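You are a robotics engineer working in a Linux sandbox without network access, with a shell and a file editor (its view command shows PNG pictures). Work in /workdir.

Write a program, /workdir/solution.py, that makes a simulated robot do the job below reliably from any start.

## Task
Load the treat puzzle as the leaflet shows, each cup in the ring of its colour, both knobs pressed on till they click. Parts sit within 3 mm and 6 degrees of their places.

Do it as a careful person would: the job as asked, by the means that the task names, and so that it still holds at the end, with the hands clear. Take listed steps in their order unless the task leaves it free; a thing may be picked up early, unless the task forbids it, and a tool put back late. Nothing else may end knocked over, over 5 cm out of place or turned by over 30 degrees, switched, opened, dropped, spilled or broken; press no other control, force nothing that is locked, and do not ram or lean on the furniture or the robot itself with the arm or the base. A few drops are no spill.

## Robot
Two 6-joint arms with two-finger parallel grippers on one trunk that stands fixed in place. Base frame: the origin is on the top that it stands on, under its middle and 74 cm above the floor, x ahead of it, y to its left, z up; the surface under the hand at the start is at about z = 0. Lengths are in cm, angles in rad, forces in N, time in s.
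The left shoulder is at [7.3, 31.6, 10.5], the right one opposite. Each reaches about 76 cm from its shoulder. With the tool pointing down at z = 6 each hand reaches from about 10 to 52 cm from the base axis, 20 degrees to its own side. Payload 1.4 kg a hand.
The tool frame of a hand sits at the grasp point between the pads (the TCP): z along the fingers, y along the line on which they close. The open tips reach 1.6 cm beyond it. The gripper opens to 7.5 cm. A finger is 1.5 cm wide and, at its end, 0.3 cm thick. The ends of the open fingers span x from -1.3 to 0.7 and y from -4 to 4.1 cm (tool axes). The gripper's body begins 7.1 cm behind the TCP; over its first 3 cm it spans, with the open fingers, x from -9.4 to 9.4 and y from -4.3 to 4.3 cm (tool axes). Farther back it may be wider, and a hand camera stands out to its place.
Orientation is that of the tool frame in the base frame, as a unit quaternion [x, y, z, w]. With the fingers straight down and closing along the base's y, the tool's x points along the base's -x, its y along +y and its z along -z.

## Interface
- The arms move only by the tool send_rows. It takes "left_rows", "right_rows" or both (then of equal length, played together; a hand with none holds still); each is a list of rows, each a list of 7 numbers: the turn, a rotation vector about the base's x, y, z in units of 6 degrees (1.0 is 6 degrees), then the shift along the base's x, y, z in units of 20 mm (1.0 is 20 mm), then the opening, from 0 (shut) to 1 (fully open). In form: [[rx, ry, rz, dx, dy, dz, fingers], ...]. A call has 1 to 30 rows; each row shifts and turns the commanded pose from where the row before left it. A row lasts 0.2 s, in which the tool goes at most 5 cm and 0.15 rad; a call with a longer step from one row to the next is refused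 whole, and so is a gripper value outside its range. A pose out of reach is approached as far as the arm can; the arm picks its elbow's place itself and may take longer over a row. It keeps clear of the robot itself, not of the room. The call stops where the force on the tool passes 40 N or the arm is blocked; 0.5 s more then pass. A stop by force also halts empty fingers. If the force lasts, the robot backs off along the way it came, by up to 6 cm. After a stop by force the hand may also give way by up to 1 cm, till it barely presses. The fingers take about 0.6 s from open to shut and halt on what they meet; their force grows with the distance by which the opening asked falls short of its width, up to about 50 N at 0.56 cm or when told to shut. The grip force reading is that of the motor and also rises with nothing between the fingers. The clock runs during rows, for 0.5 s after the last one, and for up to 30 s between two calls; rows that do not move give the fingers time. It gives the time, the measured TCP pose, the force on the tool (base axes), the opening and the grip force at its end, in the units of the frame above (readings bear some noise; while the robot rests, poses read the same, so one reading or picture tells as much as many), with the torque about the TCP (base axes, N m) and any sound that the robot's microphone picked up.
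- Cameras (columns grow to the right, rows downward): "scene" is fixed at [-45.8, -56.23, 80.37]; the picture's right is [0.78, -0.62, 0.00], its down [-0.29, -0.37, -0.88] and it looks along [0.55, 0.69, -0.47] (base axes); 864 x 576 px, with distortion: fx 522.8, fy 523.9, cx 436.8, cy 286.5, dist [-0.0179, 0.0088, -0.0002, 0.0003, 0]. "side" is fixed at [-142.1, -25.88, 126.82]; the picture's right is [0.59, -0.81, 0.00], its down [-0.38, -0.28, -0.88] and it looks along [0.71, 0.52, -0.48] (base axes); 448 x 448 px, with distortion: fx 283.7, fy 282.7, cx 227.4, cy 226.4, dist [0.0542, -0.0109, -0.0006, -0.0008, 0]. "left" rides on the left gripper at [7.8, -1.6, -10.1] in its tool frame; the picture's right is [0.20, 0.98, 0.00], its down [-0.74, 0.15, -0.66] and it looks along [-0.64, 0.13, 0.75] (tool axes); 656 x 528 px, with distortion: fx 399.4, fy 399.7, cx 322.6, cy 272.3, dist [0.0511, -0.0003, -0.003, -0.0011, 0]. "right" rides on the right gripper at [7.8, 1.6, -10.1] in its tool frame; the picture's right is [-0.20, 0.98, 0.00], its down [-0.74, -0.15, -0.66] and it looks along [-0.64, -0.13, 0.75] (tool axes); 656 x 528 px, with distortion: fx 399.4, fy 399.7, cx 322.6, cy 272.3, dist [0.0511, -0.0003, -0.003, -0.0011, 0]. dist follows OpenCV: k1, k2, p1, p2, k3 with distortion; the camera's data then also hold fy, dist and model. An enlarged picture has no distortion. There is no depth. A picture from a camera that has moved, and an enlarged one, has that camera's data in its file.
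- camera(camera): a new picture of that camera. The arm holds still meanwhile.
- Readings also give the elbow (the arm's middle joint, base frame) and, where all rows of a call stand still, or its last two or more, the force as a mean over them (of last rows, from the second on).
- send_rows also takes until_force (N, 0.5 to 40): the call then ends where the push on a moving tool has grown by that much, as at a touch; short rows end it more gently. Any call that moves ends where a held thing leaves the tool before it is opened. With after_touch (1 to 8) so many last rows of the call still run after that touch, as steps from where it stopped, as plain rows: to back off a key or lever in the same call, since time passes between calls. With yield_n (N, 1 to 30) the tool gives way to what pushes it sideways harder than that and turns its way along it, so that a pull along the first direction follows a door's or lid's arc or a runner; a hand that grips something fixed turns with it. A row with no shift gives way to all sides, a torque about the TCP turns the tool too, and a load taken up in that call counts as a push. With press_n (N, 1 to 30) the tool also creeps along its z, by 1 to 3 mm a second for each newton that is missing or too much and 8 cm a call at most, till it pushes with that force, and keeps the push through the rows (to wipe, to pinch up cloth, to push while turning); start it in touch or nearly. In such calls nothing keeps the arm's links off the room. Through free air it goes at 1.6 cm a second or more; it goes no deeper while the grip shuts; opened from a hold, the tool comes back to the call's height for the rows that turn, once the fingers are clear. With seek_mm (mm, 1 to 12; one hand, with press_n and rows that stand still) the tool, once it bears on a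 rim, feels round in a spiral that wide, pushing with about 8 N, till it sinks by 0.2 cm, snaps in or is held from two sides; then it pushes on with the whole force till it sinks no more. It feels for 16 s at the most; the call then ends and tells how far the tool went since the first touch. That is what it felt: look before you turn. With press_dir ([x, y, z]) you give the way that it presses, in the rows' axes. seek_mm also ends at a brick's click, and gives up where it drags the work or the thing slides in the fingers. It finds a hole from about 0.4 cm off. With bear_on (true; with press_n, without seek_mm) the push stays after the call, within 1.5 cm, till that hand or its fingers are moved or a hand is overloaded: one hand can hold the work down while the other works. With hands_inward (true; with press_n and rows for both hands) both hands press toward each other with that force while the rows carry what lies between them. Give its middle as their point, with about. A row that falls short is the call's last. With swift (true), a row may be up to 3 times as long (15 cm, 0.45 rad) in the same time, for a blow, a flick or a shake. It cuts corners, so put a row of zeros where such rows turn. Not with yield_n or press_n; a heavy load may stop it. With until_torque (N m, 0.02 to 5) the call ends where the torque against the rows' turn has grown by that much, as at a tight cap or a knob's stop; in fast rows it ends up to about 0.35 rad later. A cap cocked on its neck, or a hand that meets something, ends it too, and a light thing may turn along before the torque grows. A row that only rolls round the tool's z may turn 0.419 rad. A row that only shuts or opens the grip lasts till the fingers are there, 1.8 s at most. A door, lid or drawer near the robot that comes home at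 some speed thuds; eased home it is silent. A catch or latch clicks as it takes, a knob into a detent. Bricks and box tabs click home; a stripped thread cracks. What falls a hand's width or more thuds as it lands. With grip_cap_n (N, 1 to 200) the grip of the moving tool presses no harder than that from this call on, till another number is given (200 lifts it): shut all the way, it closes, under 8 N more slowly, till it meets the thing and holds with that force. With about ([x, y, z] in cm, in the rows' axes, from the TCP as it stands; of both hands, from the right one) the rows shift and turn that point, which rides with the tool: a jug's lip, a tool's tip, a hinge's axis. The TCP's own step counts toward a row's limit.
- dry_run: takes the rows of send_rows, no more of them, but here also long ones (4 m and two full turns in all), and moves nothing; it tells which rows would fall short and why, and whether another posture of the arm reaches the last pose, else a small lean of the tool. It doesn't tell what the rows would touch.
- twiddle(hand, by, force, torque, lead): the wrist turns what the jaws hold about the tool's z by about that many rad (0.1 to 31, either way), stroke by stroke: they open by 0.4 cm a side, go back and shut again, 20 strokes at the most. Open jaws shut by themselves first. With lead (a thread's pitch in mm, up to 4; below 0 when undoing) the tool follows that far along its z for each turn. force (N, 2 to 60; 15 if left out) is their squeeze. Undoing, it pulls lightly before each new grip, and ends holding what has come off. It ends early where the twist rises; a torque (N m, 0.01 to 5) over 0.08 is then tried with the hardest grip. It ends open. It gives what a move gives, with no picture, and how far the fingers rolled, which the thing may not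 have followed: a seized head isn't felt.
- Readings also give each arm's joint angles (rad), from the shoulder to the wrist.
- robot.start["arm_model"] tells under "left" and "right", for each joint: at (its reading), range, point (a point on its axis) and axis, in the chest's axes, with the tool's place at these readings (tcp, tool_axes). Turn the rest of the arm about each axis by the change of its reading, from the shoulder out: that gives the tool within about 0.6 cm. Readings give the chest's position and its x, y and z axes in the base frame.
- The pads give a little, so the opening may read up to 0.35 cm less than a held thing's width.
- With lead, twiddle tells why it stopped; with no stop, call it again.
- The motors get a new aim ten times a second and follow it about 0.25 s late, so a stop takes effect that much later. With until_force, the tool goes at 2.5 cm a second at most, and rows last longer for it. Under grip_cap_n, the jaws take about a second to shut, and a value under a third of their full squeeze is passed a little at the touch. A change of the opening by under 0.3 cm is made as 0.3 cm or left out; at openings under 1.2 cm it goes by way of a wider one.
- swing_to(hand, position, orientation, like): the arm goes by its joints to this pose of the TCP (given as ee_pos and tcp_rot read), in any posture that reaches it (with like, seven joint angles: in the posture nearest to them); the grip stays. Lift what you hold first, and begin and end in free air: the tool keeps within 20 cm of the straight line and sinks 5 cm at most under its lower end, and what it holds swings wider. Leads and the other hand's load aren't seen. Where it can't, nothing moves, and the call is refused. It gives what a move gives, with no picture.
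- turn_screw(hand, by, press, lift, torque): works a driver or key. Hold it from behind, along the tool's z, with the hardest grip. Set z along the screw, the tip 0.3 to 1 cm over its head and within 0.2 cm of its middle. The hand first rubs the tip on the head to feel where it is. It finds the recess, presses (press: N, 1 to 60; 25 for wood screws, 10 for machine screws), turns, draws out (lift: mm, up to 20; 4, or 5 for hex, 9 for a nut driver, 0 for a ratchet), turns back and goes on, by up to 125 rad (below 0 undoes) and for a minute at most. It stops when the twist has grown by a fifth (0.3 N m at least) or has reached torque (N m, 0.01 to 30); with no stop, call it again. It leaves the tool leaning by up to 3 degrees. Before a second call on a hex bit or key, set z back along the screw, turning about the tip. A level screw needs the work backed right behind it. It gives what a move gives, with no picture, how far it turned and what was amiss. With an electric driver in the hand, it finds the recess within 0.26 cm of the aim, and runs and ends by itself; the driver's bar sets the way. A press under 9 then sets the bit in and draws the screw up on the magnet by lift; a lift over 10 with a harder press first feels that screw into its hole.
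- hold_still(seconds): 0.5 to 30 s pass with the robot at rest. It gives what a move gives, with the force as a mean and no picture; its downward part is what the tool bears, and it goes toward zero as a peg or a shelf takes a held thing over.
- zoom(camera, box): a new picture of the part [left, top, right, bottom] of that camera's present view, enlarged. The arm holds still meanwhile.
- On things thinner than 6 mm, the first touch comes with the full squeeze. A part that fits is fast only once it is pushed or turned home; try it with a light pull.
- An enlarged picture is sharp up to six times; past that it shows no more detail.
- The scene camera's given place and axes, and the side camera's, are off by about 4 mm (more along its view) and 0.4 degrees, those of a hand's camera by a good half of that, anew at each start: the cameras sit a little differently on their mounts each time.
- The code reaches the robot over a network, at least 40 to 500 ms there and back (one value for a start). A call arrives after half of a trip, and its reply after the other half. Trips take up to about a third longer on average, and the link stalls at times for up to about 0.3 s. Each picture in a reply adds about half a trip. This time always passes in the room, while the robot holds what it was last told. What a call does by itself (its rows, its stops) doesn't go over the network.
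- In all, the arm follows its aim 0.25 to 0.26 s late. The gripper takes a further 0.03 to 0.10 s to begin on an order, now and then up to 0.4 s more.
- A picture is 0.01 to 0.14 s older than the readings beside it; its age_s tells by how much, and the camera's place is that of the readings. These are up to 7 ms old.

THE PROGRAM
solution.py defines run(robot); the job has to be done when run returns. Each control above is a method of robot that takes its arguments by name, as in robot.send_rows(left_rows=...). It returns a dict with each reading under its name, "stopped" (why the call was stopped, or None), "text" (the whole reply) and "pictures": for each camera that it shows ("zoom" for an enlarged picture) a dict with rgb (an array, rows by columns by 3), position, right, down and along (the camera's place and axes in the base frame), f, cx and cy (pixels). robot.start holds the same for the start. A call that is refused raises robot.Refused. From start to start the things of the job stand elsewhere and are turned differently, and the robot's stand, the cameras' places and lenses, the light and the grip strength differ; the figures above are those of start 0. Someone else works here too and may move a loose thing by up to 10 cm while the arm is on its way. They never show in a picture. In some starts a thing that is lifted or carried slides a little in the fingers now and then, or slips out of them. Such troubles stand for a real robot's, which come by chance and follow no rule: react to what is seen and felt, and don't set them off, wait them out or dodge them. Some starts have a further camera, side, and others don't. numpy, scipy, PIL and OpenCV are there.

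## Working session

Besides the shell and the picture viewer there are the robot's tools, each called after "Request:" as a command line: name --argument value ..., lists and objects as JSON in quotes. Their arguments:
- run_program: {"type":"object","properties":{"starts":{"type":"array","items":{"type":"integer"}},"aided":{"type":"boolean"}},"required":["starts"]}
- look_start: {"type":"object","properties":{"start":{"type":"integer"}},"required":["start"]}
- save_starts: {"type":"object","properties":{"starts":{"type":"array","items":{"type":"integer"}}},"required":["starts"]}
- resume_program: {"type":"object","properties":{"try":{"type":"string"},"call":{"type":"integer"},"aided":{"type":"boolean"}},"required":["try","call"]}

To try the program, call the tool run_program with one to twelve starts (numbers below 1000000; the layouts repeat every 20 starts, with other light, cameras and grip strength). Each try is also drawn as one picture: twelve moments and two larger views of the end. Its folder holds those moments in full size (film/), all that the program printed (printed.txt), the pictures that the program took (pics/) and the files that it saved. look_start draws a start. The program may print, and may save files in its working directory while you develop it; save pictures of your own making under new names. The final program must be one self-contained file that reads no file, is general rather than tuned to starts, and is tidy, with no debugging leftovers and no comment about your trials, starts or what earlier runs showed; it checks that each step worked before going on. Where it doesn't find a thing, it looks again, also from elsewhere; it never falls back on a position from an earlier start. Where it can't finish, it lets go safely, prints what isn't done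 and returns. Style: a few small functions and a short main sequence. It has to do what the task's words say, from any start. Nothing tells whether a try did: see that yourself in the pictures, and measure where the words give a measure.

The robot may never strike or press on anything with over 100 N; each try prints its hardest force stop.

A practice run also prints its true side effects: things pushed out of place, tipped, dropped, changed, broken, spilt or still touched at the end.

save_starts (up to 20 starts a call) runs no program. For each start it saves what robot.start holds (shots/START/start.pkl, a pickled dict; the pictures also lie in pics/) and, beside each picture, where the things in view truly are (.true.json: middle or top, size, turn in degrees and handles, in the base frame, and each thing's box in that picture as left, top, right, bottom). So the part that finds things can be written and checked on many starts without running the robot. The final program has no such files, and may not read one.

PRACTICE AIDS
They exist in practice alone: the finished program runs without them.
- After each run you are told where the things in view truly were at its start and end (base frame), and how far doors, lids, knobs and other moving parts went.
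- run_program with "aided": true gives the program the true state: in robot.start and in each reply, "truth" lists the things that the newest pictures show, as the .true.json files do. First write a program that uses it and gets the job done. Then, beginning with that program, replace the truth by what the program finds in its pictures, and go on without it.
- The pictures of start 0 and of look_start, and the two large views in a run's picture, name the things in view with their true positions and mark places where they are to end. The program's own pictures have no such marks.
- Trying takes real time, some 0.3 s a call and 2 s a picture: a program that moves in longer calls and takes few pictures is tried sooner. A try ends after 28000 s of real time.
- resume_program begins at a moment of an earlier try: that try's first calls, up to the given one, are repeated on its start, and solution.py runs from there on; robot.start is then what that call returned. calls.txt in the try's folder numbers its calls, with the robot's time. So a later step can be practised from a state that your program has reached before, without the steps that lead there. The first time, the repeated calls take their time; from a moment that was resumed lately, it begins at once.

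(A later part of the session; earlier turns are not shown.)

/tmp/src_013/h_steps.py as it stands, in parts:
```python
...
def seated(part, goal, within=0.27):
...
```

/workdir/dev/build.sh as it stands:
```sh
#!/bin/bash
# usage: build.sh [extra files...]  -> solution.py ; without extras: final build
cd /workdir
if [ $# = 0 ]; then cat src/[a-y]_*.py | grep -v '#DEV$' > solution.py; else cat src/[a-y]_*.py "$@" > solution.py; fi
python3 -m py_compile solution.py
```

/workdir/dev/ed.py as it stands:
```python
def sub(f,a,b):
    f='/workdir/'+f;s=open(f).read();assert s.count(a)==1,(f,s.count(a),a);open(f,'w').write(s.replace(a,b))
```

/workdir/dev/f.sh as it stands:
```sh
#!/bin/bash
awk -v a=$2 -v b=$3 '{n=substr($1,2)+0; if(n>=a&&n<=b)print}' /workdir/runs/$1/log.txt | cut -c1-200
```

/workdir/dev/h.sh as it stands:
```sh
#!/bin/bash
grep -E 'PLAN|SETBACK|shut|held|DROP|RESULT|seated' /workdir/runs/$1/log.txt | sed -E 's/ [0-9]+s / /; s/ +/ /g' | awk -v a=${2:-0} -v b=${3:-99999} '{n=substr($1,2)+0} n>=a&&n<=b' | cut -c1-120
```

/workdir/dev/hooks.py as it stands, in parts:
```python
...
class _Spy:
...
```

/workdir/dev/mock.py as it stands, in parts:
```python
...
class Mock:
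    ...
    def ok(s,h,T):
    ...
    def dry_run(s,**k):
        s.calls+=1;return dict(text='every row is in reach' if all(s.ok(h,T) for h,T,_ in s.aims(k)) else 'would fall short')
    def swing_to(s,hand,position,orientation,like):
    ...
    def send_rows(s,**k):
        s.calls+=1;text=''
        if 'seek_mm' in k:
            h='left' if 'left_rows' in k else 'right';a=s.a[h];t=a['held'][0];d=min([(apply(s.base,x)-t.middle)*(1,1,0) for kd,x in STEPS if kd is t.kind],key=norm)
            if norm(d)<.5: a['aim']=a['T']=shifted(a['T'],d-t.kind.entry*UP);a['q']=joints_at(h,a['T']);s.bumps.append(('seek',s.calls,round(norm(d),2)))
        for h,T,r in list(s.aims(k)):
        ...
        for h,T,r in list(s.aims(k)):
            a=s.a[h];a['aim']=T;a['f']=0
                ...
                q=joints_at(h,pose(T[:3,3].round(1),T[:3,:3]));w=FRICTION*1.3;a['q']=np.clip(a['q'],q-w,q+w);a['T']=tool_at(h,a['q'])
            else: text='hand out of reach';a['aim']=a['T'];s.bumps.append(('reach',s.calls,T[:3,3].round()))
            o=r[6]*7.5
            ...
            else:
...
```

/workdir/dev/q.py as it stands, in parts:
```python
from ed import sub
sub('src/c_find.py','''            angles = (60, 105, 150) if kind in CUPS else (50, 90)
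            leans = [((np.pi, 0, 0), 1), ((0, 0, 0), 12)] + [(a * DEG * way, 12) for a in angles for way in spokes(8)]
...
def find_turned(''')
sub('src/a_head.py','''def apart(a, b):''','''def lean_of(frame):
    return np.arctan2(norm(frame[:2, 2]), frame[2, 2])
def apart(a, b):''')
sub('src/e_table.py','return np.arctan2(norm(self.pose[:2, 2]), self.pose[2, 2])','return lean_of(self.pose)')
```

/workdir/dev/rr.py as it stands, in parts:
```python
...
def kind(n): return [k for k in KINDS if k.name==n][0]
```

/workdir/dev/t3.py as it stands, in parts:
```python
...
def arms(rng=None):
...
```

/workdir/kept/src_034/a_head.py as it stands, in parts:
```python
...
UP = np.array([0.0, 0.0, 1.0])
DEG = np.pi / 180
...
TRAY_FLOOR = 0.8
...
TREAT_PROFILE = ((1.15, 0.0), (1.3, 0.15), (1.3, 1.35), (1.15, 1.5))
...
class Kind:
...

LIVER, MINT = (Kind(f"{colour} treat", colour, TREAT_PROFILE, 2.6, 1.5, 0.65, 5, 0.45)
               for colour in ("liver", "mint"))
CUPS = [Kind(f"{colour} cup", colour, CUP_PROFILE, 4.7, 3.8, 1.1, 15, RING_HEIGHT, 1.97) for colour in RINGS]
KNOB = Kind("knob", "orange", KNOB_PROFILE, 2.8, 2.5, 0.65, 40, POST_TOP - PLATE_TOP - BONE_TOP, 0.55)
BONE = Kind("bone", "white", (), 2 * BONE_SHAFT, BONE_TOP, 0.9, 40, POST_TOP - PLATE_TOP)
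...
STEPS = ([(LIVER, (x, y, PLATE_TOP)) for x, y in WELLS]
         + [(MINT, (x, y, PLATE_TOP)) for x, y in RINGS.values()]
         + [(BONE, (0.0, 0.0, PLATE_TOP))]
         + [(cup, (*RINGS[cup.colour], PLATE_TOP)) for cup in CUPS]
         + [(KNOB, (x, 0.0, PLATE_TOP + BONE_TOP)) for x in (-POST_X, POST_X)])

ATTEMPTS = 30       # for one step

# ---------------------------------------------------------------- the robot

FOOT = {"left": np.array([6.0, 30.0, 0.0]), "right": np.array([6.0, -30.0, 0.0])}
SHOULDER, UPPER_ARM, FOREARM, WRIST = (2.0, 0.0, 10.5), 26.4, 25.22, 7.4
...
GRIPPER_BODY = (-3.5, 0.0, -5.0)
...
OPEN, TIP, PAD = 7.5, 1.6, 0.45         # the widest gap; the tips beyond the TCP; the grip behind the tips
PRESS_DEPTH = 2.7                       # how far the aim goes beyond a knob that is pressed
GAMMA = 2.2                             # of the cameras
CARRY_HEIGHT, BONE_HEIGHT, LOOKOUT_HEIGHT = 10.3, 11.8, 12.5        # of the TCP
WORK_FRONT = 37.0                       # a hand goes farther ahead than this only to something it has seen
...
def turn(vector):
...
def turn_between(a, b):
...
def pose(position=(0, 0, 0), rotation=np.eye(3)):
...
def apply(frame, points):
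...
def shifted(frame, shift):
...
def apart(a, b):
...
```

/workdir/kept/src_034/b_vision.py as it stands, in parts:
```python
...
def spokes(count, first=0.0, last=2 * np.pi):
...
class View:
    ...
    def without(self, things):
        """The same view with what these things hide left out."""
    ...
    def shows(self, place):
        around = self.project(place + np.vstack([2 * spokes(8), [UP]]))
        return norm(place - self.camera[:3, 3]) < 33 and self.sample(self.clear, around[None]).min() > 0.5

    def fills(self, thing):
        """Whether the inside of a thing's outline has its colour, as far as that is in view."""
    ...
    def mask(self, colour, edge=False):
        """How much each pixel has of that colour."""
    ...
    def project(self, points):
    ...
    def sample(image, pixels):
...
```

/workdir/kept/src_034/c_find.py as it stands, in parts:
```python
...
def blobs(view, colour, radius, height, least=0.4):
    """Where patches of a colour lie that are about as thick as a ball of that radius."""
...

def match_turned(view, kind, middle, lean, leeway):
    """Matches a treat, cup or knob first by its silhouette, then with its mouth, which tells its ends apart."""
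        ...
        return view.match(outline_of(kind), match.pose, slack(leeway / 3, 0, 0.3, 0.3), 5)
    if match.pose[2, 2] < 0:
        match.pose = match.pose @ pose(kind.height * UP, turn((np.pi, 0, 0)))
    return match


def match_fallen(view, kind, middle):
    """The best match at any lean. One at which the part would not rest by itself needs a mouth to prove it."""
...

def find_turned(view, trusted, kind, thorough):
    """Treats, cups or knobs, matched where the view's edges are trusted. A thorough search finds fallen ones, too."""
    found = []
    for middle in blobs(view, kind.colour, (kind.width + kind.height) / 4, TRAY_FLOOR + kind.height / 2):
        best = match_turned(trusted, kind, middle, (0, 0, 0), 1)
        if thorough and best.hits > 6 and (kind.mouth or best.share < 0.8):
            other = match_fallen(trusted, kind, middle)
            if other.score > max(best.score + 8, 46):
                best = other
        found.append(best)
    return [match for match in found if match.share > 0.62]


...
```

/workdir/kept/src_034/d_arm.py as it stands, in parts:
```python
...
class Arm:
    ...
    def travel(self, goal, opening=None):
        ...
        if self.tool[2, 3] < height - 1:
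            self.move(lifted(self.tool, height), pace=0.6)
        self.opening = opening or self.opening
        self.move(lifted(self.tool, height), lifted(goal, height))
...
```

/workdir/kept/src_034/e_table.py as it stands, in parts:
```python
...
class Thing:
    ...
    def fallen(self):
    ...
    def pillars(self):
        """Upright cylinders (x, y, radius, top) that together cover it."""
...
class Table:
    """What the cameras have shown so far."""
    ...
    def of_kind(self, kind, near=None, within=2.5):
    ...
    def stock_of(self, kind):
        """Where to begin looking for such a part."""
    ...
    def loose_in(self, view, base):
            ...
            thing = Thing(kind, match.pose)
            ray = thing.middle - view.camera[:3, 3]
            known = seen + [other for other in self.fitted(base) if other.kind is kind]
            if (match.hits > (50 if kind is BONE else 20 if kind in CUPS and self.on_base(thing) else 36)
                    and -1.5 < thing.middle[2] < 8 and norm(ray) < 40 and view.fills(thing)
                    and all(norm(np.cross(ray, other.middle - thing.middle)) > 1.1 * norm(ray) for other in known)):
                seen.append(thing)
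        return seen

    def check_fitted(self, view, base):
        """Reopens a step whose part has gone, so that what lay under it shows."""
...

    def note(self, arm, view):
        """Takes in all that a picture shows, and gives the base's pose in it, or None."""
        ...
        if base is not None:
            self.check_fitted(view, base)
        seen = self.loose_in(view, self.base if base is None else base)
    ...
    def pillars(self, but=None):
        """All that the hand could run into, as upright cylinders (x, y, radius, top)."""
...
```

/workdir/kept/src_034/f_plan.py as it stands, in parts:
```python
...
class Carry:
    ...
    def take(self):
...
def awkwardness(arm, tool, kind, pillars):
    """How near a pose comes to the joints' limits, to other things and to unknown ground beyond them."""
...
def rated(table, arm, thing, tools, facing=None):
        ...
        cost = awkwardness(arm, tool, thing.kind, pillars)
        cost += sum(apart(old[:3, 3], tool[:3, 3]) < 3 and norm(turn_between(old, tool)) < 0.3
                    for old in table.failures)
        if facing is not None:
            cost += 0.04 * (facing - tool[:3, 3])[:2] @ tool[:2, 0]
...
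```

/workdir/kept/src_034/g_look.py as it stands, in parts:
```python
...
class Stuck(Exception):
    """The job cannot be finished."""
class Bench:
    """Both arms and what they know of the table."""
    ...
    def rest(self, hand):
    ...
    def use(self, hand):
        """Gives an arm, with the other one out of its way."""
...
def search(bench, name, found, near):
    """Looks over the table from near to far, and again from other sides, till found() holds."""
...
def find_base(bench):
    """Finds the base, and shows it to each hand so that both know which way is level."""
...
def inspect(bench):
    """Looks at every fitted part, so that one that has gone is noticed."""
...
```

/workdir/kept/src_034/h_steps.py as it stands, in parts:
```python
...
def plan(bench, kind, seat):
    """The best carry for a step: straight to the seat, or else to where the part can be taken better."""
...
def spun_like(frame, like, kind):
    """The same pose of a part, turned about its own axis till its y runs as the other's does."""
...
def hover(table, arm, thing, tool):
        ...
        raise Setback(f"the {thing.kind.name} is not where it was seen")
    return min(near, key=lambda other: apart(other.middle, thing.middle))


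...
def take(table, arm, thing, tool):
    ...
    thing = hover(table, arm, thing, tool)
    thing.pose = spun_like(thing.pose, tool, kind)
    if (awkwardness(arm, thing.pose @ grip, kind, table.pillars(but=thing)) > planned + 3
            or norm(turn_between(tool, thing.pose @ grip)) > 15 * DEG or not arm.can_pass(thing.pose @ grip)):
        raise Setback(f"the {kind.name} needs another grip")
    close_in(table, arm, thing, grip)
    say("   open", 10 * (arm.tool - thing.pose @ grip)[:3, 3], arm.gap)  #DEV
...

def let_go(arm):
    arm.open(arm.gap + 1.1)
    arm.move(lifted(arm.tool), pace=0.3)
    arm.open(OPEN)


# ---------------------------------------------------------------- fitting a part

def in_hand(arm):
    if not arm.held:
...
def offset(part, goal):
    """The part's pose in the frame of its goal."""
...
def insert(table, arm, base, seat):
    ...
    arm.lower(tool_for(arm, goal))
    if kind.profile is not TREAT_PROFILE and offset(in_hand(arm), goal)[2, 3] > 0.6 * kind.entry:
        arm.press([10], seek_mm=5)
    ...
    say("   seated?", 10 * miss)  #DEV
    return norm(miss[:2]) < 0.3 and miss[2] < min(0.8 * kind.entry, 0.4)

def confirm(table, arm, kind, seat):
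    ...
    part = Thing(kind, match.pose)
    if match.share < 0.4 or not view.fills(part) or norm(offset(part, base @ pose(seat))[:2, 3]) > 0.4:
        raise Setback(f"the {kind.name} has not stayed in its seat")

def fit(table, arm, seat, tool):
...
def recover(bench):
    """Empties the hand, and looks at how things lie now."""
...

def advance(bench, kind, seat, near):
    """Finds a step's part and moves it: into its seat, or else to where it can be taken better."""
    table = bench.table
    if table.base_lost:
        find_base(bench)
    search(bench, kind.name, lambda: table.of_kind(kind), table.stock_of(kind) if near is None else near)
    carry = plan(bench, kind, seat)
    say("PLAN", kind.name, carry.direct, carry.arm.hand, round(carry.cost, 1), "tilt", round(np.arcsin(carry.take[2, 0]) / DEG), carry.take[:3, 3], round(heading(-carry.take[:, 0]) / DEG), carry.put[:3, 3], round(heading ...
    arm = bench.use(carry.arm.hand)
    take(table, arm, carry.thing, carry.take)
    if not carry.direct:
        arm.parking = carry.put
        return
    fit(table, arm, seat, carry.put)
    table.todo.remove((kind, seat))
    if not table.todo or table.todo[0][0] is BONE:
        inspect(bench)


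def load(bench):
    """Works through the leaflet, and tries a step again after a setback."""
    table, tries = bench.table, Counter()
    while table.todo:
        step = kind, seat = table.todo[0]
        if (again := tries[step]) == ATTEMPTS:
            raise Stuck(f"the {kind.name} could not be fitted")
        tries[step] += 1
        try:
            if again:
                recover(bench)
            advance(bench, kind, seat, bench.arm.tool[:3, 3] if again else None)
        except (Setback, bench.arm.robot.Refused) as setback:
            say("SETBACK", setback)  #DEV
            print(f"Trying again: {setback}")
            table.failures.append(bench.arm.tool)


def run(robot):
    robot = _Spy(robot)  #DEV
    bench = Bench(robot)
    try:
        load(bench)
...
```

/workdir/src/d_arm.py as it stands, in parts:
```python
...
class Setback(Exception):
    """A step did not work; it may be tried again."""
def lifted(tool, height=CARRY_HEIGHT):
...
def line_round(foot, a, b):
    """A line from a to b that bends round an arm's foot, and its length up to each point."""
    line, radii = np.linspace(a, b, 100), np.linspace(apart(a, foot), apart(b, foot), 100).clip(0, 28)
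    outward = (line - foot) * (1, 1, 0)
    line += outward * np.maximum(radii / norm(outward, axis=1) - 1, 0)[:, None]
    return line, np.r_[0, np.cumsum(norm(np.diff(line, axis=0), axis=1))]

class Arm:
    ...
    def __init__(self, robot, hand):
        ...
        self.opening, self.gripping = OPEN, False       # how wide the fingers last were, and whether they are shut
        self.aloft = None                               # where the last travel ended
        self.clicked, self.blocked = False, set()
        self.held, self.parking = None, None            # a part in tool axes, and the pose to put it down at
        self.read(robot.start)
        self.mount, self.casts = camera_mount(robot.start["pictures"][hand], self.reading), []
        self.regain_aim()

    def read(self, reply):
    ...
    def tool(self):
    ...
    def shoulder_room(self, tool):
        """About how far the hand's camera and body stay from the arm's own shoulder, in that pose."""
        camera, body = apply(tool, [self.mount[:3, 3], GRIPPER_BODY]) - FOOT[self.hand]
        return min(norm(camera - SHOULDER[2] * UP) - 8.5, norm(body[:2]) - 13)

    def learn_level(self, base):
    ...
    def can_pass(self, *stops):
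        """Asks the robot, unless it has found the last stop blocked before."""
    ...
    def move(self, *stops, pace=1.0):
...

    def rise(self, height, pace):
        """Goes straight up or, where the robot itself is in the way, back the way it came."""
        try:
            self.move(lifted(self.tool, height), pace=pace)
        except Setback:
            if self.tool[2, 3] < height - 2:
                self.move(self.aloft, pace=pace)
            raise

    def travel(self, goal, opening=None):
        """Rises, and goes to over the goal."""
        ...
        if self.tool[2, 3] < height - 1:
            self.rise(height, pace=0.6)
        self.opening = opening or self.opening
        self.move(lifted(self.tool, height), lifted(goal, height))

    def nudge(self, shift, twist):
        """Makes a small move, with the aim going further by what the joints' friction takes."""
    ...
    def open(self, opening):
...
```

```bash
cd /workdir/dev; python3 - <<'E'
from ed import sub
sub('src/d_arm.py','''    def rise(self, height, pace):
        """Goes straight up or, where the robot itself is in the way, back the way it came."""
        try:
            self.move(lifted(self.tool, height), pace=pace)
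        except Setback:
            if self.tool[2, 3] < height - 2:
                self.move(self.aloft, pace=pace)
            raise

''','')
sub('src/d_arm.py','''            self.rise(height, pace=0.6)
''','''            self.move(lifted(self.tool, height), pace=0.6)
''')
sub('src/d_arm.py','''        self.move(lifted(self.tool, height), lifted(goal, height))
''','''        self.move(lifted(self.tool, height), lifted(goal, height))
        self.aloft = self.tool
''')
sub('src/d_arm.py','''        self.aloft = None                               # where the last travel ended
''','')
sub('src/d_arm.py','''        self.read(robot.start)
''','''        self.read(robot.start)
        self.aloft = self.tool                          # where the last travel ended
''')
sub('src/d_arm.py','''    """A line from a to b that bends round an arm's foot, and its length up to each point."""
    line, radii = np.linspace(a, b, 100), np.linspace(apart(a, foot), apart(b, foot), 100).clip(0, 28)
    outward = (line - foot) * (1, 1, 0)
    line += outward * np.maximum(radii / norm(outward, axis=1) - 1, 0)[:, None]
''','''    """A line from a to b that bends round the trunk and the arm's foot, and its length up to each point."""
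    line = np.linspace(a, b, 100)
    for centre, room in ((0, 18), (foot, 28)):
        radii = np.linspace(apart(a, centre), apart(b, centre), 100).clip(0, room)
        outward = (line - centre) * (1, 1, 0)
        line += outward * np.maximum(radii / norm(outward, axis=1) - 1, 0)[:, None]
''')
sub('src/d_arm.py','''        """About how far the hand's camera and body stay from the arm's own shoulder, in that pose."""
        camera, body = apply(tool, [self.mount[:3, 3], GRIPPER_BODY]) - FOOT[self.hand]
        return min(norm(camera - SHOULDER[2] * UP) - 8.5, norm(body[:2]) - 13)
''','''        """About how far the hand's camera and body stay from the shoulders, in that pose."""
        camera, body = apply(tool, [self.mount[:3, 3], GRIPPER_BODY])
        return min(min(norm(camera - foot - SHOULDER[2] * UP) - 8.5, apart(body, foot) - 13) for foot in FOOT.values())
''')
sub('src/h_steps.py','''def let_go(arm):
    arm.open(arm.gap + 1.1)
    arm.move(lifted(arm.tool), pace=0.3)
    arm.open(OPEN)
''','''def let_go(arm):
    """Opens no wider than on the way down, as the fingers could jam in a ring, and lifts the hand."""
    arm.open(min(arm.gap + 1.1, arm.opening))
    try:
        arm.move(lifted(arm.tool), pace=0.3)
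    except Setback:         # the way up is blocked, so back the way it came
        arm.move(arm.aloft, pace=0.3)
    arm.open(OPEN)
''')
sub('src/h_steps.py','''    thing.pose = spun_like(thing.pose, tool, kind)
    if (awkwardness(arm, thing.pose @ grip, kind, table.pillars(but=thing)) > planned + 3
            or norm(turn_between(tool, thing.pose @ grip)) > 15 * DEG or not arm.can_pass(thing.pose @ grip)):
''','''    thing.pose = spun_like(thing.pose, tool, kind)
    needed = thing.pose @ grip
    if (awkwardness(arm, needed, kind, table.pillars(but=thing)) > planned + 3
            or norm(turn_between(tool, needed)) > 15 * DEG or not arm.can_pass(lifted(needed), needed)):
''')
sub('src/h_steps.py','''    return min(near, key=lambda other: apart(other.middle, thing.middle))
''','''    found = min(near, key=lambda other: apart(other.middle, thing.middle))
    found.pose = same_end_up(found.pose, thing.pose[:3, 2], thing.kind)
    return found
''')
# --- finding
sub('src/c_find.py','''def match_turned(view, kind, middle, lean, leeway):''','''def same_end_up(frame, axis, kind):
    """A treat's ends are alike: of its two poses, the one whose z runs along the axis."""
    if kind in TREATS and frame[:3, 2] @ axis < 0:
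        return frame @ pose(kind.height * UP, turn((np.pi, 0, 0)))
    return frame


def match_turned(view, kind, middle, lean, leeway):''')
sub('src/c_find.py','''    if match.pose[2, 2] < 0:
        match.pose = match.pose @ pose(kind.height * UP, turn((np.pi, 0, 0)))
    return match
''','''    return replace(match, pose=same_end_up(match.pose, UP, kind))
''')
sub('src/c_find.py','''def find_turned(view, trusted, kind, thorough):
    """Treats, cups or knobs, matched where the view's edges are trusted. A thorough search finds fallen ones, too."""
    found = []
    for middle in blobs(view, kind.colour, (kind.width + kind.height) / 4, TRAY_FLOOR + kind.height / 2):
        best = match_turned(trusted, kind, middle, (0, 0, 0), 1)
        if thorough and best.hits > 6 and (kind.mouth or best.share < 0.8):
            other = match_fallen(trusted, kind, middle)
            if other.score > max(best.score + 8, 46):
                best = other
        found.append(best)
    return [match for match in found if match.share > 0.62]
''','''def match_near(view, kind, middle, thorough=True):
    """Matches a treat, cup or knob as standing, unless a thorough search clearly shows it fallen."""
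    best = match_turned(view, kind, middle, (0, 0, 0), 1)
    if thorough and best.hits > 6 and (kind.mouth or best.share < 0.8):
        other = match_fallen(view, kind, middle)
        if other.score > max(best.score + 8, SURE):
            return other
    return best


def find_turned(view, trusted, kind, thorough):
    """Treats, cups or knobs, matched where the view's edges are trusted."""
    found = [match_near(trusted, kind, middle, thorough)
             for middle in blobs(view, kind.colour, (kind.width + kind.height) / 4, TRAY_FLOOR + kind.height / 2)]
    return [match for match in found if match.share > 0.62]
''')
sub('src/a_head.py','''LIVER, MINT = (Kind(f"{colour} treat", colour, TREAT_PROFILE, 2.6, 1.5, 0.65, 5, 0.45)
               for colour in ("liver", "mint"))
''','''TREATS = LIVER, MINT = [Kind(f"{colour} treat", colour, TREAT_PROFILE, 2.6, 1.5, 0.65, 5, 0.45)
                        for colour in ("liver", "mint")]
''')
sub('src/a_head.py','''ATTEMPTS = 30       # for one step
''','''ATTEMPTS = 30       # for one step
SURE = 46           # the score from which a match of a treat, cup or knob is beyond doubt
''')
sub('src/h_steps.py','''    if kind.profile is not TREAT_PROFILE and''','''    if kind not in TREATS and''')
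sub('src/b_vision.py','''    def fills(self, thing):''','''    def aside(self, a, b):
        """How far apart two places seem to be."""
        ray = a - self.camera[:3, 3]
        return norm(np.cross(ray, b - a)) / norm(ray)

    def fills(self, thing):''')
sub('src/e_table.py','''            ray = thing.middle - view.camera[:3, 3]
''','')
sub('src/e_table.py','''                    and -1.5 < thing.middle[2] < 8 and norm(ray) < 40 and view.fills(thing)
                    and all(norm(np.cross(ray, other.middle - thing.middle)) > 1.1 * norm(ray) for other in known)):
''','''                    and -1.5 < thing.middle[2] < 8 and norm(thing.middle - view.camera[:3, 3]) < 40
                    and view.fills(thing) and all(view.aside(thing.middle, other.middle) > 1.1 for other in known)):
''')
s=open('/workdir/src/e_table.py').read()
a=s.index('    def check_fitted');b=s.index('    def note(self')
s=s[:a]+'''    def seated(self, view, base, kind, seat):
        """Whether a part sits in its seat, or None where the picture does not tell."""
        thing, fitted = Thing(kind, base @ pose(seat)), self.fitted(base)
        view = view.without([other for other in fitted if other.middle[2] > thing.middle[2] + 0.4])
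        under = view.mask("teal") + view.mask("mint") * (kind in CUPS)
        if view.sample(under * view.clear, view.project(thing.middle + 0.7 * spokes(12))[None]).mean() > 0.8:
            return False
        if kind in TREATS and norm(thing.middle - view.camera[:3, 3]) < SIGHT:
            view = view.without([other for other in fitted if apart(other.middle, thing.middle) > 1])
            match = match_near(view, kind, thing.middle)
            miss = view.aside(thing.middle, Thing(kind, match.pose).middle)
            if match.score > SURE and not 0.2 < miss < 0.3:
                return bool(miss <= 0.2)
        return None

    def check_seats(self, view, base):
        """Reopens the step of a part that has left its seat, and closes that of a treat that has dropped into it."""
        for step in STEPS:
            fitted = step not in self.todo
            if self.seated(view, base, *step) is (not fitted):
                self.todo = sorted(set(self.todo) ^ {step}, key=STEPS.index)
                raise Setback(f"a {step[0].name} has {'left' if fitted else 'dropped into'} its seat")

'''+s[b:]
s=s.replace('self.check_fitted(view, base)','self.check_seats(view, base)')
open('/workdir/src/e_table.py','w').write(s)
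sub('src/b_vision.py','''self.camera[:3, 3]) < 33 and''','''self.camera[:3, 3]) < SIGHT and''')
sub('src/a_head.py','''GAMMA = 2.2                             # of the cameras
''','''GAMMA, SIGHT = 2.2, 33                  # the cameras' gamma, and how far they see a part well
''')
sub('src/h_steps.py','''    if match.share < 0.4 or not view.fills(part) or norm(offset(part, base @ pose(seat))[:2, 3]) > 0.4:
''','''    miss = norm(offset(part, base @ pose(seat))[:2, 3])
    if match.share < 0.4 or not view.fills(part) or miss > (0.25 if kind is BONE else 0.4):
''')
E
grep -n "RESULT" ../runs/0[23][34]_*/log.txt | grep -v bone | sed -E 's/.*start([0-9]+).*RESULT (.*) \[ *([-0-9.]+) +([-0-9.]+).*\] (.*)/\1 \2 \3 \4 \5/' | awk '{print sqrt($4*$4+$5*$5),$0}' | sort -rn | head -8
```

```text
2.20227 416 red cup 1.4 1.7 25 1.0
2.1095 416 mint treat -2.1 0.2 63 0.88
2.05183 416 yellow cup 1.5 1.4 20 1.0
1.72047 203 purple cup 1. -1.4 17 1.0
1.7088 414 mint treat 1.6 0.6 68 0.95
1.7 315 liver treat -0.8 -1.5 64 0.89
1.66433 302 purple cup 0.9 1.4 15 1.0
1.64924 214 liver treat 0.4 1.6 65 0.9
```

```bash
cd /workdir/dev; python3 - <<'E'
from ed import sub
sub('src/h_steps.py','''    miss = norm(offset(part, base @ pose(seat))[:2, 3])
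    if match.share < 0.4 or not view.fills(part) or miss > (0.25 if kind is BONE else 0.4):
''','''    if match.share < 0.4 or not view.fills(part) or norm(offset(part, base @ pose(seat))[:2, 3]) > 0.26:
''')
s=open('/workdir/src/h_steps.py').read()
a=s.index('def advance(');b=s.index('def run(')
say=[l for l in s[a:b].split('\n') if 'say("PLAN"' in l][0]
s=s[:a]+'''def advance(bench, kind, seat, near):
    """Finds a step's part and moves it: into its seat (True), or else to where it can be taken better."""
    table = bench.table
    if table.base_lost:
        find_base(bench)
    if kind is BONE:
        inspect(bench)
    search(bench, kind.name, lambda: table.of_kind(kind), table.stock_of(kind) if near is None else near)
    carry = plan(bench, kind, seat)
'''+say+'''
    arm = bench.use(carry.arm.hand)
    take(table, arm, carry.thing, carry.take)
    if not carry.direct:
        arm.parking = carry.put
        return False
    fit(table, arm, seat, carry.put)
    table.todo.remove((kind, seat))
    if not table.todo:
        inspect(bench)
    return True


def load(bench):
    """Works through the leaflet, and tries a step again after a setback."""
    table, tries, went_in = bench.table, Counter(), True
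    while table.todo:
        step = kind, seat = table.todo[0]
        tries[step] += 1
        if tries[step] > ATTEMPTS:
            raise Stuck(f"the {kind.name} could not be fitted")
        try:
            if not went_in:
                recover(bench)
            went_in = advance(bench, kind, seat, None if went_in else bench.arm.tool[:3, 3])
        except (Setback, bench.arm.robot.Refused) as setback:
            say("SETBACK", setback)  #DEV
            print(f"Setback: {setback}")
            table.failures.append(bench.arm.tool)
            went_in = False


'''+s[b:]
open('/workdir/src/h_steps.py','w').write(s)
sub('src/f_plan.py','''        cost += sum(apart(old[:3, 3], tool[:3, 3]) < 3 and norm(turn_between(old, tool)) < 0.3
                    for old in table.failures)
''','''        cost += sum((norm(turn_between(old, tool)) < 0.3) / 2 + (old[:3, 1] @ tool[:3, 1]) ** 2 * (old[2, 3] < 7)
                    for old in table.failures if apart(old[:3, 3], tool[:3, 3]) < 3)
''')
E
sed -n 80,140p mock.py
```

```text
        def poly(P,c,hull=True):
            x=apply(inv(C),P)
            if x[:,2].min()<.5: return
            x=x@K.T;x=np.int32((x[:,:2]/x[:,2:]*2+.5)*16)
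            cv2.fillPoly(im,[cv2.convexHull(x) if hull else x],[int(v) for v in c],8,4)
        def slab(F,hx,hy,z,c):
            for i in np.linspace(-1,1,5)[:-1]:
                for j in np.linspace(-1,1,5)[:-1]: poly(apply(F,[((i+a)*hx,(j+b)*hy,k) for a in(0,.5) for b in(0,.5) for k in(0.38,z)]),c)
        for F in s.trays: slab(F,12.5,12.5,.8,(165,135,85))
        slab(s.base,*PLATE_HALF,1.77,RGB['teal']);L=[]
        for c,(x,y) in RINGS.items():
            sp=spokes(32)
            for i in range(32): L.append((apply(s.base,[(x,y,z)+r*sp[j] for j in(i-1,i) for r in(2.5,2.9) for z in(1.8,2.52)]),RGB[c],True))
        def draw_all(L):
            for P,c,hl in sorted(L,key=lambda l:-norm(l[0].mean(0)-eye)): poly(P,c,hl)
        low=[t for t in s.things if t.kind in(LIVER,MINT) and t.middle[2]<3];draw_all(L+[(t.points(),RGB[t.kind.colour],True) for t in low])
        b=[t for t in s.things if t.kind is BONE][0];on=apart(b.middle,s.base[:3,3])<.5 and b.pose[2,3]<3
        def bone():
            top=np.array([(x,y,0) for x,y in BONE_QUARTER]);top=np.vstack([top,top[::-1]*(-1,1,1)]);top=np.vstack([top,-top])
            for z in np.linspace(0,2.6,6): poly(apply(b.pose,top+z*UP),(200,200,195) if z>2.5 else(135,120,105),False)
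            for x in(-8.8,8.8): poly(apply(b.pose,(x,0,2.6)+BONE_HOLE*spokes(20)),(50,45,40))
        if on: bone()
        for x in(-8.8,8.8): poly(apply(s.base,np.vstack([(x,0,z)+.47*spokes(12) for z in(4.4 if on else 1.8,5.5)])),(35,120,118))
        if not on: bone()
        draw_all([(t.points(),np.array(RGB[t.kind.colour])*(.85 if t.kind in CUPS else 1),True) for t in s.things if t not in low and t is not b])
        for c in finger_corners(s.a[h]['gap']):
            c=c if c[0,2]<-4 else c[::-1];poly(apply(T,np.vstack([c,c[-1]+(-4,0,-4),c[0]+(0,0,-2)])),(45,45,47),False)
        im=cv2.GaussianBlur(cv2.resize(im,(656,528),interpolation=cv2.INTER_AREA),(0,0),.7);C=s.a[h]['T']@s.mount[h];s.last=im
        return dict(text='',pictures={h:dict(rgb=im,f=400,cx=323,cy=272,position=C[:3,3],right=C[:3,0],down=C[:3,1],along=C[:3,2])})
    def result(s):
        return [k.name for k,seat in STEPS if not any(t.kind is k and norm(t.middle-apply(s.base,seat+k.height/2*UP))<.3 and (t.pose[2,2]>.99 or k in(LIVER,MINT) and abs(t.pose[2,2])>.99) for t in s.things)]
S._Spy=lambda r:r;S.truth_check=lambda *a:None
def trial(n,trouble=None):
    m=Mock(n,trouble);t=time.time();f=open(f'/tmp/mock{n}.log','w');S.say=lambda *a:print(f'#{m.calls}',*a,file=f,flush=True)
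    def tc(part,base):
        e=apply(inv(base),part.middle);t=min([apply(inv(m.base),t.middle) for t in m.things if t.kind is part.kind],key=lambda t:norm(t-e));S.say('      truth: est-true mm',10*(e-t))
    S.truth_check=tc;os.system(f'rm -rf /tmp/mp{n};mkdir /tmp/mp{n}');S.keep=lambda a:cv2.imwrite(f'/tmp/mp{n}/{m.calls}.png',m.last[...,::-1])
    S.run(m);b={x[1]:x for x in m.bumps};print(n,'missing',m.result(),'calls',m.calls,'pics',m.pics,'bumps',list(b.values())[:4],f'{time.time()-t:.0f}s',flush=True);return m
if __name__=='__main__':
    np.set_printoptions(precision=1)
    for n in sys.argv[1:]: trial(int(n))
```

```bash
cd /workdir/dev; python3 - <<'E'
from ed import sub
sub('src/h_steps.py','''miss[2] < min(0.8 * kind.entry, 0.4)''','''miss[2] < (0.25 if kind is BONE else 0.36)''')
E
for k in treat cup; do grep -h -B6 "RESULT.*$k" ../runs/03[34]*/log.txt | grep seated | sed -E 's/.*\[(.*)\]/\1/' | awk '{print $3}' | sort -rn | head -8 | tr '\n' ' '; echo; done
export OMP_NUM_THREADS=1; (python3 mock.py 5 > /tmp/m5.txt 2>&1 &  python3 mock.py 9 > /tmp/m9.txt 2>&1; wait); tail -3 /tmp/m5.txt /tmp/m9.txt; awk 'length>120 && !/#DEV/ {print FILENAME": "FNR}' ../src/*.py
```

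```text
3.4 2.9 2.8 2.3 2.3 2. 2. 1.8 
3.7 2.9 1.2 1.1 1. 1. 0.9 0.9 tail: option used in invalid context -- 3
```

```bash
cd /workdir/dev; cat /tmp/m5.txt /tmp/m9.txt | tail -n 20; cat x_drop.py; ./f.sh 034_start416 266 276 | cut -c1-100; sed -n 270,277p ../runs/034_start416/calls.txt; sed -n 204,212p ../runs/034_start414/calls.txt
```

```text
Setback: out of reach
Setback: out of reach
Setback: out of reach
Setback: out of reach
Setback: out of reach
Setback: out of reach
Setback: out of reach
Setback: out of reach
Setback: out of reach
Setback: out of reach
Setback: out of reach
Setback: out of reach
Setback: out of reach
Setback: out of reach
Setback: out of reach
Stopped: the purple cup could not be fitted. Not fitted: purple cup, knob, knob
5 missing ['purple cup', 'knob', 'knob'] calls 550 pics 96 bumps [('reach', 412, array([ 5., -8.,  7.])), ('reach', 488, array([ 5., -8., 11.])), ('reach', 490, array([ 5., -8., 11.])), ('reach', 492, array([ 5., -8., 11.]))] 32s
Setback: the red cup needs another grip
The puzzle is loaded.
9 missing [] calls 566 pics 129 bumps [('seek', 502, np.float64(0.37)), ('seek', 539, np.float64(0.33))] 43s

# ---- practice only: let parts fall on the way, to exercise the recovery
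_fit=fit;_D=set();_R=[]
def fit(table,arm,seat,tool):
    if not _R: _R.append(np.random.default_rng(int(abs(arm.reading[:3,3].sum())*1000)))
    rng=_R[0]
    if table.done not in _D:
        _D.add(table.done)
        if rng.random()<(.15 if table.done<7 else .8 if table.done==7 else .6):
            aims=arm.path((lifted(arm.tool),lifted(tool)),1);k=int(rng.integers(2,len(aims)));aims=(aims+[aims[-1]]*3)[:k+3];name=arm.held.kind.name
            if len(aims)>30: arm.send(aims[:-30]);aims=aims[-30:]
            rows=arm.rows(aims)
            for r in rows[arm.hand+'_rows'][-3:]: r[6]=min(1,(arm.gap+1.0)/OPEN)
            arm.held=None;arm.opening=r[6]*OPEN;arm.read(arm.robot.send_rows(**rows));arm.regain_aim();say('DROP',name,arm.tool[:3,3])
            raise Setback('test drop of the '+name)
    return _fit(table,arm,seat,tool)
_note=Table.note
def _n(s,arm,view):
    b=_note(s,arm,view)
    if s.done in _D and s.todo and not arm.held:
        k=STEPS[s.done][0];key='hiding' if k in CUPS else k.name
        say('      TRUE',[(t['centre'],t['tilt']) for t in _TR.get('now') or [] if key in t['name'] and all(apart(np.array(t['centre']),f.middle)>1.6 for f in s.fitted(s.base))])
    return b
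Table.note=_n
ATTEMPTS=12
#266 405s    shut [-0.3 -0.1 -1.2] 2.48
#270 412s    held [0.2 0.2 0.3] [-0.  0.  0.] 2 3 0.08 
#270 412s SETBACK the mint treat has turned in the fingers
#271 413s NOTE send_rows ['stopped in row 1 (left hand): the held thing left the tool; the commanded
#276 418s    base 334 0.91
#276 418s    base 334 0.91
#276 418s    seen left blue[ 28.5 -26.1   0.9] mint[24.  -5.9  2.2]
270 412.5 s camera
271 413.3 s send_rows
272 414.4 s swing_to
273 415.8 s send_rows
274 416.8 s send_rows
275 418.3 s send_rows
276 418.6 s camera
277 425.7 s send_rows
204 357.3 s send_rows
205 358.8 s send_rows
206 361.7 s send_rows
207 362.7 s swing_to
208 364.2 s send_rows
209 366.5 s send_rows
210 368.2 s send_rows
211 368.6 s camera
212 370.2 s dry_run
```

```bash
cd /workdir/dev; grep -vE "  lower|  base [0-9]|truth:" /tmp/mock5.log | awk '{n=substr($1,2)+0} n>=405&&n<=495' | grep -E "PLAN|SETB|shut|pick|STRAIN" | sed -E 's/ +/ /g' | cut -c1-140
```

```text
#408 PLAN purple cup True left 0.2 tilt 0 [ 5.7 -8.4 2.8] 15 [31.7 20.7 4.5] -61 tilt 0
#413 SETBACK out of reach
#483 PLAN purple cup True left 2.3 tilt 0 [ 5.5 -8.3 2.8] 0 [29.9 20.1 4.5] 58 tilt 0
#486 SETBACK the purple cup needs another grip
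#491 SETBACK out of reach
#493 SETBACK out of reach
#495 SETBACK out of reach
```

```bash
cd /workdir/dev; python3 - <<'E'
from ed import sub
sub('dev/mock.py',"            else: text='hand out of reach';a['aim']=a['T'];","            else: text=text or 'hand out of reach'*int(norm((T-a['T'])[:3,3])>.7);a['aim']=a['T'];")
sub('dev/mock.py',"all(s.ok(h,T) for","all(s.ok(h,T) or norm((T-s.a[h]['T'])[:3,3])<.7 for")
sub('dev/x_drop.py',"arm.held=None;","arm.held=None;arm.gripping=False;")
E
export OMP_NUM_THREADS=1; python3 mock.py 5 | tail -n 8
python3 mkres.py 16 6 8; ./build.sh dev/hooks.py dev/x_res.py
```

```text
Setback: out of reach
The puzzle is loaded.
5 missing [] calls 561 pics 117 bumps [('reach', 412, array([ 5., -8.,  7.])), ('reach', 440, array([ 5., -8., 11.])), ('seek', 500, np.float64(0.36)), ('seek', 538, np.float64(0.37))] 36s
```

Request:
resume_program --try "034_start416" --call 275

```text
start 416: the program ran to its end; ended at 567 s after 90 calls; force stops 0; side effects: none; picture: runs/035_start416/film.png
truly, at the start (base frame, cm): puzzle base middle [30.4, -0.6, 2.9], turned 166.0 degrees; mint treat middle [37.1, 36.4, 1.6], turned -86.0 degrees; liver treat middle [41.3, 24.1, 1.6], turned 129.0 degrees; mint treat middle [36.8, 19.7, 1.6], turned 89.0 degrees; mint treat middle [30.1, 25.0, 1.6], turned 38.0 degrees; liver treat middle [31.4, 20.6, 1.6], turned -86.0 degrees; mint treat middle [23.4, 27.9, 1.6], turned -86.0 degrees; hiding cup middle [28.9, -25.8, 2.7], turned -80.0 degrees; hiding cup middle [30.4, -39.0, 2.7], turned -171.0 degrees; hiding cup middle [21.1, -24.5, 2.7], turned 102.0 degrees; hiding cup middle [23.1, -37.0, 2.7], turned -80.0 degrees; bone cover middle [37.9, -29.3, 2.1], turned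 -80.0 degrees; lock knob middle [22.7, 35.3, 2.1], turned -86.0 degrees; cup parts board middle [30.3, -30.7, 0.6], turned -80.0 degrees; treat parts board middle [30.6, 28.4, 0.6], turned -86.0 degrees; puzzle leaflet middle [59.9, -6.7, 13.3], turned -89.0 degrees
truly, at the end (base frame, cm): puzzle base middle [30.4, -0.6, 2.9], turned 166.0 degrees; mint treat middle [33.2, -8.2, 2.6], turned 34.0 degrees; mint treat middle [27.5, 7.0, 2.6], turned 43.0 degrees; mint treat middle [36.4, 4.6, 2.6], turned -21.0 degrees; mint treat middle [24.2, -5.9, 2.6], turned -145.0 degrees; hiding cup middle [28.9, -25.8, 2.7], turned -80.0 degrees; hiding cup middle [30.4, -39.0, 2.7], turned -171.0 degrees; hiding cup middle [21.1, -24.5, 2.7], turned 102.0 degrees; hiding cup middle [23.1, -37.0, 2.7], turned -80.0 degrees; bone cover middle [30.3, -0.6, 3.1], turned -14.0 degrees; lock knob middle [22.7, 35.3, 2.1], turned -86.0 degrees; lock knob middle [22.1, 19.6, 2.1], turned 39.0 degrees; treat parts board middle [30.6, 28.4, 0.6], turned -86.0 degrees; poodle body middle [23.0, 45.3, -13.9], turned -90.0 degrees; puzzle leaflet middle [59.9, -6.7, 13.3], turned -89.0 degrees; pink gift box middle [31.0, 7.5, -20.3], turned -90.0 degrees
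truly, parts that move: pink gift box left front ear turns from 90 (shut) to 0 (open) degrees: -0 at the start, -0 to -0 on the way, -0 at the end; pink gift box right front ear turns from 90 (shut) to 0 (open) degrees: -0 at the start, -0 to -0 on the way, -0 at the end; pink gift box front wall turns from 90 (shut) to 0 (open) degrees: 0 at the start, 0 to 0 on the way, 0 at the end
Setback: a mint treat has dropped into its seat
STUCK ok, end of test
```

```bash
cd /workdir/dev; cat > x_noacc.py <<'E'
_sd=Table.seated
def _sd2(s,*a):
    r=_sd(s,*a);return None if r is True else r
Table.seated=_sd2
E
./h.sh 034_start414 0 199 | grep -c RESULT; python3 mkres.py 14 4 5; ./build.sh dev/hooks.py dev/x_res.py dev/x_noacc.py
```

```text
4
```

Request:
resume_program --try "034_start414" --call 210

```text
start 414: the program ran to its end; ended at 488 s after 82 calls; force stops 0; side effects: none; picture: runs/036_start414/film.png
truly, at the start (base frame, cm): puzzle base middle [24.4, 28.0, 2.9], turned -178.0 degrees; mint treat middle [39.8, 62.8, 1.6], turned -146.0 degrees; liver treat middle [40.5, 53.0, 1.6], turned 48.0 degrees; mint treat middle [41.5, 36.0, 0.8], turned -46.0 degrees; liver treat middle [20.0, 62.5, 1.6], turned 163.0 degrees; mint treat middle [32.6, 47.3, 1.6], turned -101.0 degrees; liver treat middle [35.7, 57.3, 1.6], turned 8.0 degrees; mint treat middle [21.0, 52.4, 1.6], turned 173.0 degrees; hiding cup middle [20.3, 11.2, 1.9], turned -152.0 degrees; hiding cup middle [32.0, -6.1, 2.7], turned 10.0 degrees; hiding cup middle [9.3, 1.4, 1.9], turned -25.0 degrees; hiding cup middle [7.4, -9.8, 1.9], turned 66.0 degrees; bone cover middle [39.3, -2.7, 2.1], turned -87.0 degrees; lock knob middle [25.0, 61.6, 2.1], turned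 -118.0 degrees; lock knob middle [26.4, 43.6, 2.1], turned -27.0 degrees; treat parts board middle [31.4, 53.7, 0.6], turned -86.0 degrees
truly, at the end (base frame, cm): puzzle base middle [24.4, 28.0, 2.9], turned -178.0 degrees; mint treat middle [39.8, 62.8, 1.6], turned -146.0 degrees; liver treat middle [24.4, 28.0, 2.6], turned -70.0 degrees; mint treat middle [41.5, 36.0, 0.8], turned -46.0 degrees; liver treat middle [20.1, 28.0, 2.6], turned 134.0 degrees; mint treat middle [28.8, 34.8, 2.6], turned 142.0 degrees; liver treat middle [28.8, 28.2, 2.6], turned -35.0 degrees; mint treat middle [19.5, 34.5, 2.6], turned 6.0 degrees; hiding cup middle [20.3, 11.2, 1.9], turned -152.0 degrees; hiding cup middle [32.0, -6.1, 2.7], turned 10.0 degrees; hiding cup middle [9.3, 1.4, 1.9], turned -25.0 degrees; hiding cup middle [7.4, -9.8, 1.9], turned 66.0 degrees; bone cover middle [39.3, -2.7, 2.1], turned -87.0 degrees; lock knob middle [25.0, 61.5, 2.1], turned -118.0 degrees; lock knob middle [26.4, 43.6, 2.1], turned -27.0 degrees; treat parts board middle [31.3, 53.7, 0.6], turned -86.0 degrees
Setback: the mint treat needs another grip
STUCK ok, end of test
```

```bash
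cd /workdir/dev; ./h.sh 036_start414; python3 mkres.py 19 9 10; ./build.sh dev/hooks.py dev/x_res.py
```

```text
#27 PLAN mint treat True left -0.1 tilt -1 [20.4 33.3 4.1] 48 [20.5 33.3 4. ] -43 tilt 0
#29 SETBACK the mint treat needs another grip
#49 PLAN mint treat True left 5.5 tilt 9 [19.7 35.2 3.7] 32 [19.6 35. 4.1] -43 tilt 8
#59 shut [-0.2 0. -0.5] 2.45
#63 held [-0.1 -0.1 -0.3] [-0. -0. 0.] 37 38 1.0 
#74 seated? [-0.6 -0.5 0.5]
#78 RESULT mint treat [ 1.2 -0.9 0.1] 55 0.77
```

Request:
resume_program --try "034_start419" --call 373

```text
start 419: the program ran to its end; ended at 629 s after 74 calls; force stops 0; side effects: none; picture: runs/037_start419/film.png
truly, at the start (base frame, cm): puzzle base middle [32.8, 13.0, 2.9], turned -89.0 degrees; mint treat middle [36.1, 51.4, 1.6], turned -153.0 degrees; liver treat middle [40.6, 46.3, 1.6], turned -55.0 degrees; mint treat middle [35.8, 39.0, 1.6], turned -47.0 degrees; liver treat middle [30.5, 50.0, 1.6], turned -90.0 degrees; mint treat middle [27.1, 28.3, 0.8], turned -85.0 degrees; liver treat middle [28.1, 34.9, 1.6], turned -164.0 degrees; mint treat middle [23.3, 43.0, 1.6], turned -90.0 degrees; hiding cup middle [28.7, -12.1, 2.7], turned 42.0 degrees; hiding cup middle [30.3, -19.4, 2.7], turned -95.0 degrees; hiding cup middle [7.5, -14.9, 1.9], turned 113.0 degrees; hiding cup middle [22.5, -18.7, 2.7], turned -95.0 degrees; bone cover middle [38.8, -15.2, 2.1], turned -95.0 degrees; lock knob middle [21.9, 49.1, 2.1], turned -33.0 degrees; lock knob middle [20.3, 35.4, 2.1], turned 82.0 degrees; treat parts board middle [30.5, 43.0, 0.6], turned -90.0 degrees
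truly, at the end (base frame, cm): puzzle base middle [32.8, 13.0, 2.9], turned -89.0 degrees; mint treat middle [39.5, 8.5, 2.6], turned 145.0 degrees; liver treat middle [32.9, 8.7, 2.6], turned -12.0 degrees; mint treat middle [26.2, 17.4, 2.6], turned -93.0 degrees; liver treat middle [32.8, 13.0, 2.6], turned -149.0 degrees; mint treat middle [39.2, 17.9, 2.6], turned 79.0 degrees; liver treat middle [32.7, 17.4, 2.6], turned 134.0 degrees; mint treat middle [26.3, 8.3, 2.6], turned -106.0 degrees; hiding cup middle [28.7, -12.1, 2.7], turned 42.0 degrees; hiding cup middle [26.1, 17.4, 3.7], turned -68.0 degrees; hiding cup middle [26.2, 8.2, 3.7], turned 80.0 degrees; hiding cup middle [22.5, -18.7, 2.7], turned -95.0 degrees; bone cover middle [32.8, 13.0, 3.1], turned -89.0 degrees; lock knob middle [20.3, 35.4, 2.1], turned 81.0 degrees; treat parts board middle [30.5, 43.0, 0.6], turned -90.0 degrees; cup parts board middle [31.1, -14.5, 0.6], turned -95.0 degrees
STUCK ok, end of test
```

```bash
cd /workdir/dev; ./h.sh 037_start419
```

```text
#38 PLAN yellow cup True right 0.1 tilt -8 [ 4.8 -13.1 2.7] 60 [25.1 8.9 4.6] 27 tilt -8
#47 shut [-0. 0.3 -0.8] 4.58
#51 held [-0.3 -0.2 0.2] [-0. 0. -0.] 32 32 0.7 
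#66 seated? [ 0.1 -0.5 0.2]
#70 RESULT yellow cup [ 0.5 -0.2 -0. ] 23 1.0
```

```bash
cd /workdir/dev; cat > x_low.py <<'E'
_ci=close_in;_C=[0]
def close_in(table,arm,thing,grip):
    _C[0]+=1
    _ci(table,arm,thing,shifted(grip,-0.42*UP) if _C[0]<=2 else grip)
E
python3 mkres.py 16 6 7; ./build.sh dev/hooks.py dev/x_res.py dev/x_noacc.py dev/x_low.py
```

```text
(no output)
```

Request:
resume_program --try "034_start416" --call 275

```text
start 416: the program ran to its end; ended at 525 s after 67 calls; force stops 0; side effects: none; picture: runs/038_start416/film.png
truly, at the start (base frame, cm): puzzle base middle [30.4, -0.6, 2.9], turned 166.0 degrees; mint treat middle [37.1, 36.4, 1.6], turned -86.0 degrees; liver treat middle [41.3, 24.1, 1.6], turned 129.0 degrees; mint treat middle [36.8, 19.7, 1.6], turned 89.0 degrees; mint treat middle [30.1, 25.0, 1.6], turned 38.0 degrees; liver treat middle [31.4, 20.6, 1.6], turned -86.0 degrees; mint treat middle [23.4, 27.9, 1.6], turned -86.0 degrees; hiding cup middle [28.9, -25.8, 2.7], turned -80.0 degrees; hiding cup middle [30.4, -39.0, 2.7], turned -171.0 degrees; hiding cup middle [21.1, -24.5, 2.7], turned 102.0 degrees; hiding cup middle [23.1, -37.0, 2.7], turned -80.0 degrees; bone cover middle [37.9, -29.3, 2.1], turned -80.0 degrees; lock knob middle [22.7, 35.3, 2.1], turned -86.0 degrees; cup parts board middle [30.3, -30.7, 0.6], turned -80.0 degrees; treat parts board middle [30.6, 28.4, 0.6], turned -86.0 degrees; puzzle leaflet middle [59.9, -6.7, 13.3], turned -89.0 degrees
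truly, at the end (base frame, cm): puzzle base middle [30.4, -0.6, 2.9], turned 166.0 degrees; mint treat middle [33.3, -8.2, 2.6], turned 34.0 degrees; liver treat middle [26.2, 0.3, 2.6], turned 101.0 degrees; mint treat middle [27.5, 6.9, 2.6], turned 43.0 degrees; liver treat middle [30.4, -0.7, 2.6], turned 102.0 degrees; mint treat middle [36.4, 4.6, 2.6], turned -21.0 degrees; liver treat middle [34.6, -1.7, 2.6], turned -101.0 degrees; mint treat middle [24.4, -6.0, 2.6], turned -146.0 degrees; hiding cup middle [28.9, -25.8, 2.7], turned -80.0 degrees; hiding cup middle [30.4, -39.0, 2.7], turned -171.0 degrees; hiding cup middle [21.1, -24.5, 2.7], turned 102.0 degrees; hiding cup middle [23.1, -37.0, 2.7], turned -80.0 degrees; bone cover middle [37.9, -29.3, 2.1], turned -80.0 degrees; lock knob middle [22.7, 35.3, 2.1], turned -86.0 degrees; cup parts board middle [30.3, -30.7, 0.6], turned -80.0 degrees; pink gift box right front ear middle [22.3, -3.6, -20.3], turned to -0.0 degrees (shut 90.0, open 0.0)
truly, parts that move: pink gift box right front ear turns from 90 (shut) to 0 (open) degrees: -0 at the start, -0 to -0 on the way, -0 at the end
Setback: the fingers missed the mint treat
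STUCK ok, end of test
```

```bash
cd /workdir/dev; ./h.sh 038_start416; cat > x_esc.py <<'E'

def run(robot):
    robot=_Spy(robot)
    robot.start=dict(robot.start,pictures={h:robot._r.camera(camera=h)['pictures'][h] for h in FOOT})
    bench=Bench(robot);arm=bench.arms['left'];arm.opening=6.1
    arm.aloft=pose((5.23,-11.88,10.7),arm.tool[:3,:3]);print(arm.tool[:3,3])
    for i in range(2):
        try: let_go(arm);print('free',arm.tool[:3,3]);bench.rest('left');print('rest',arm.tool[:3,3]);break
        except Setback as e: print(e,arm.tool[:3,3])
E
./build.sh dev/hooks.py dev/x_esc.py
```

```text
#15 PLAN mint treat True right -0.2 tilt -3 [24.1 -6.3 4.1] 44 [24.1 -6.3 4. ] 44 tilt 0
#25 shut [-0.5 -0.3 -4. ] 3.4
#25 SETBACK the fingers missed the mint treat
#32 PLAN mint treat True left 0.3 tilt -8 [24.1 -6.4 4.2] -46 [24.2 -6.3 4.1] -46 tilt -8
#42 shut [ 0.8 1.2 -2. ] 2.46
#46 held [ 0.1 -0. -0.4] [-0. 0. 0.] 38 37 1.0 
#59 seated? [ 0.5 -0.1 1.1]
#63 RESULT mint treat [-0.8 0.3 0. ] 51 0.71
```

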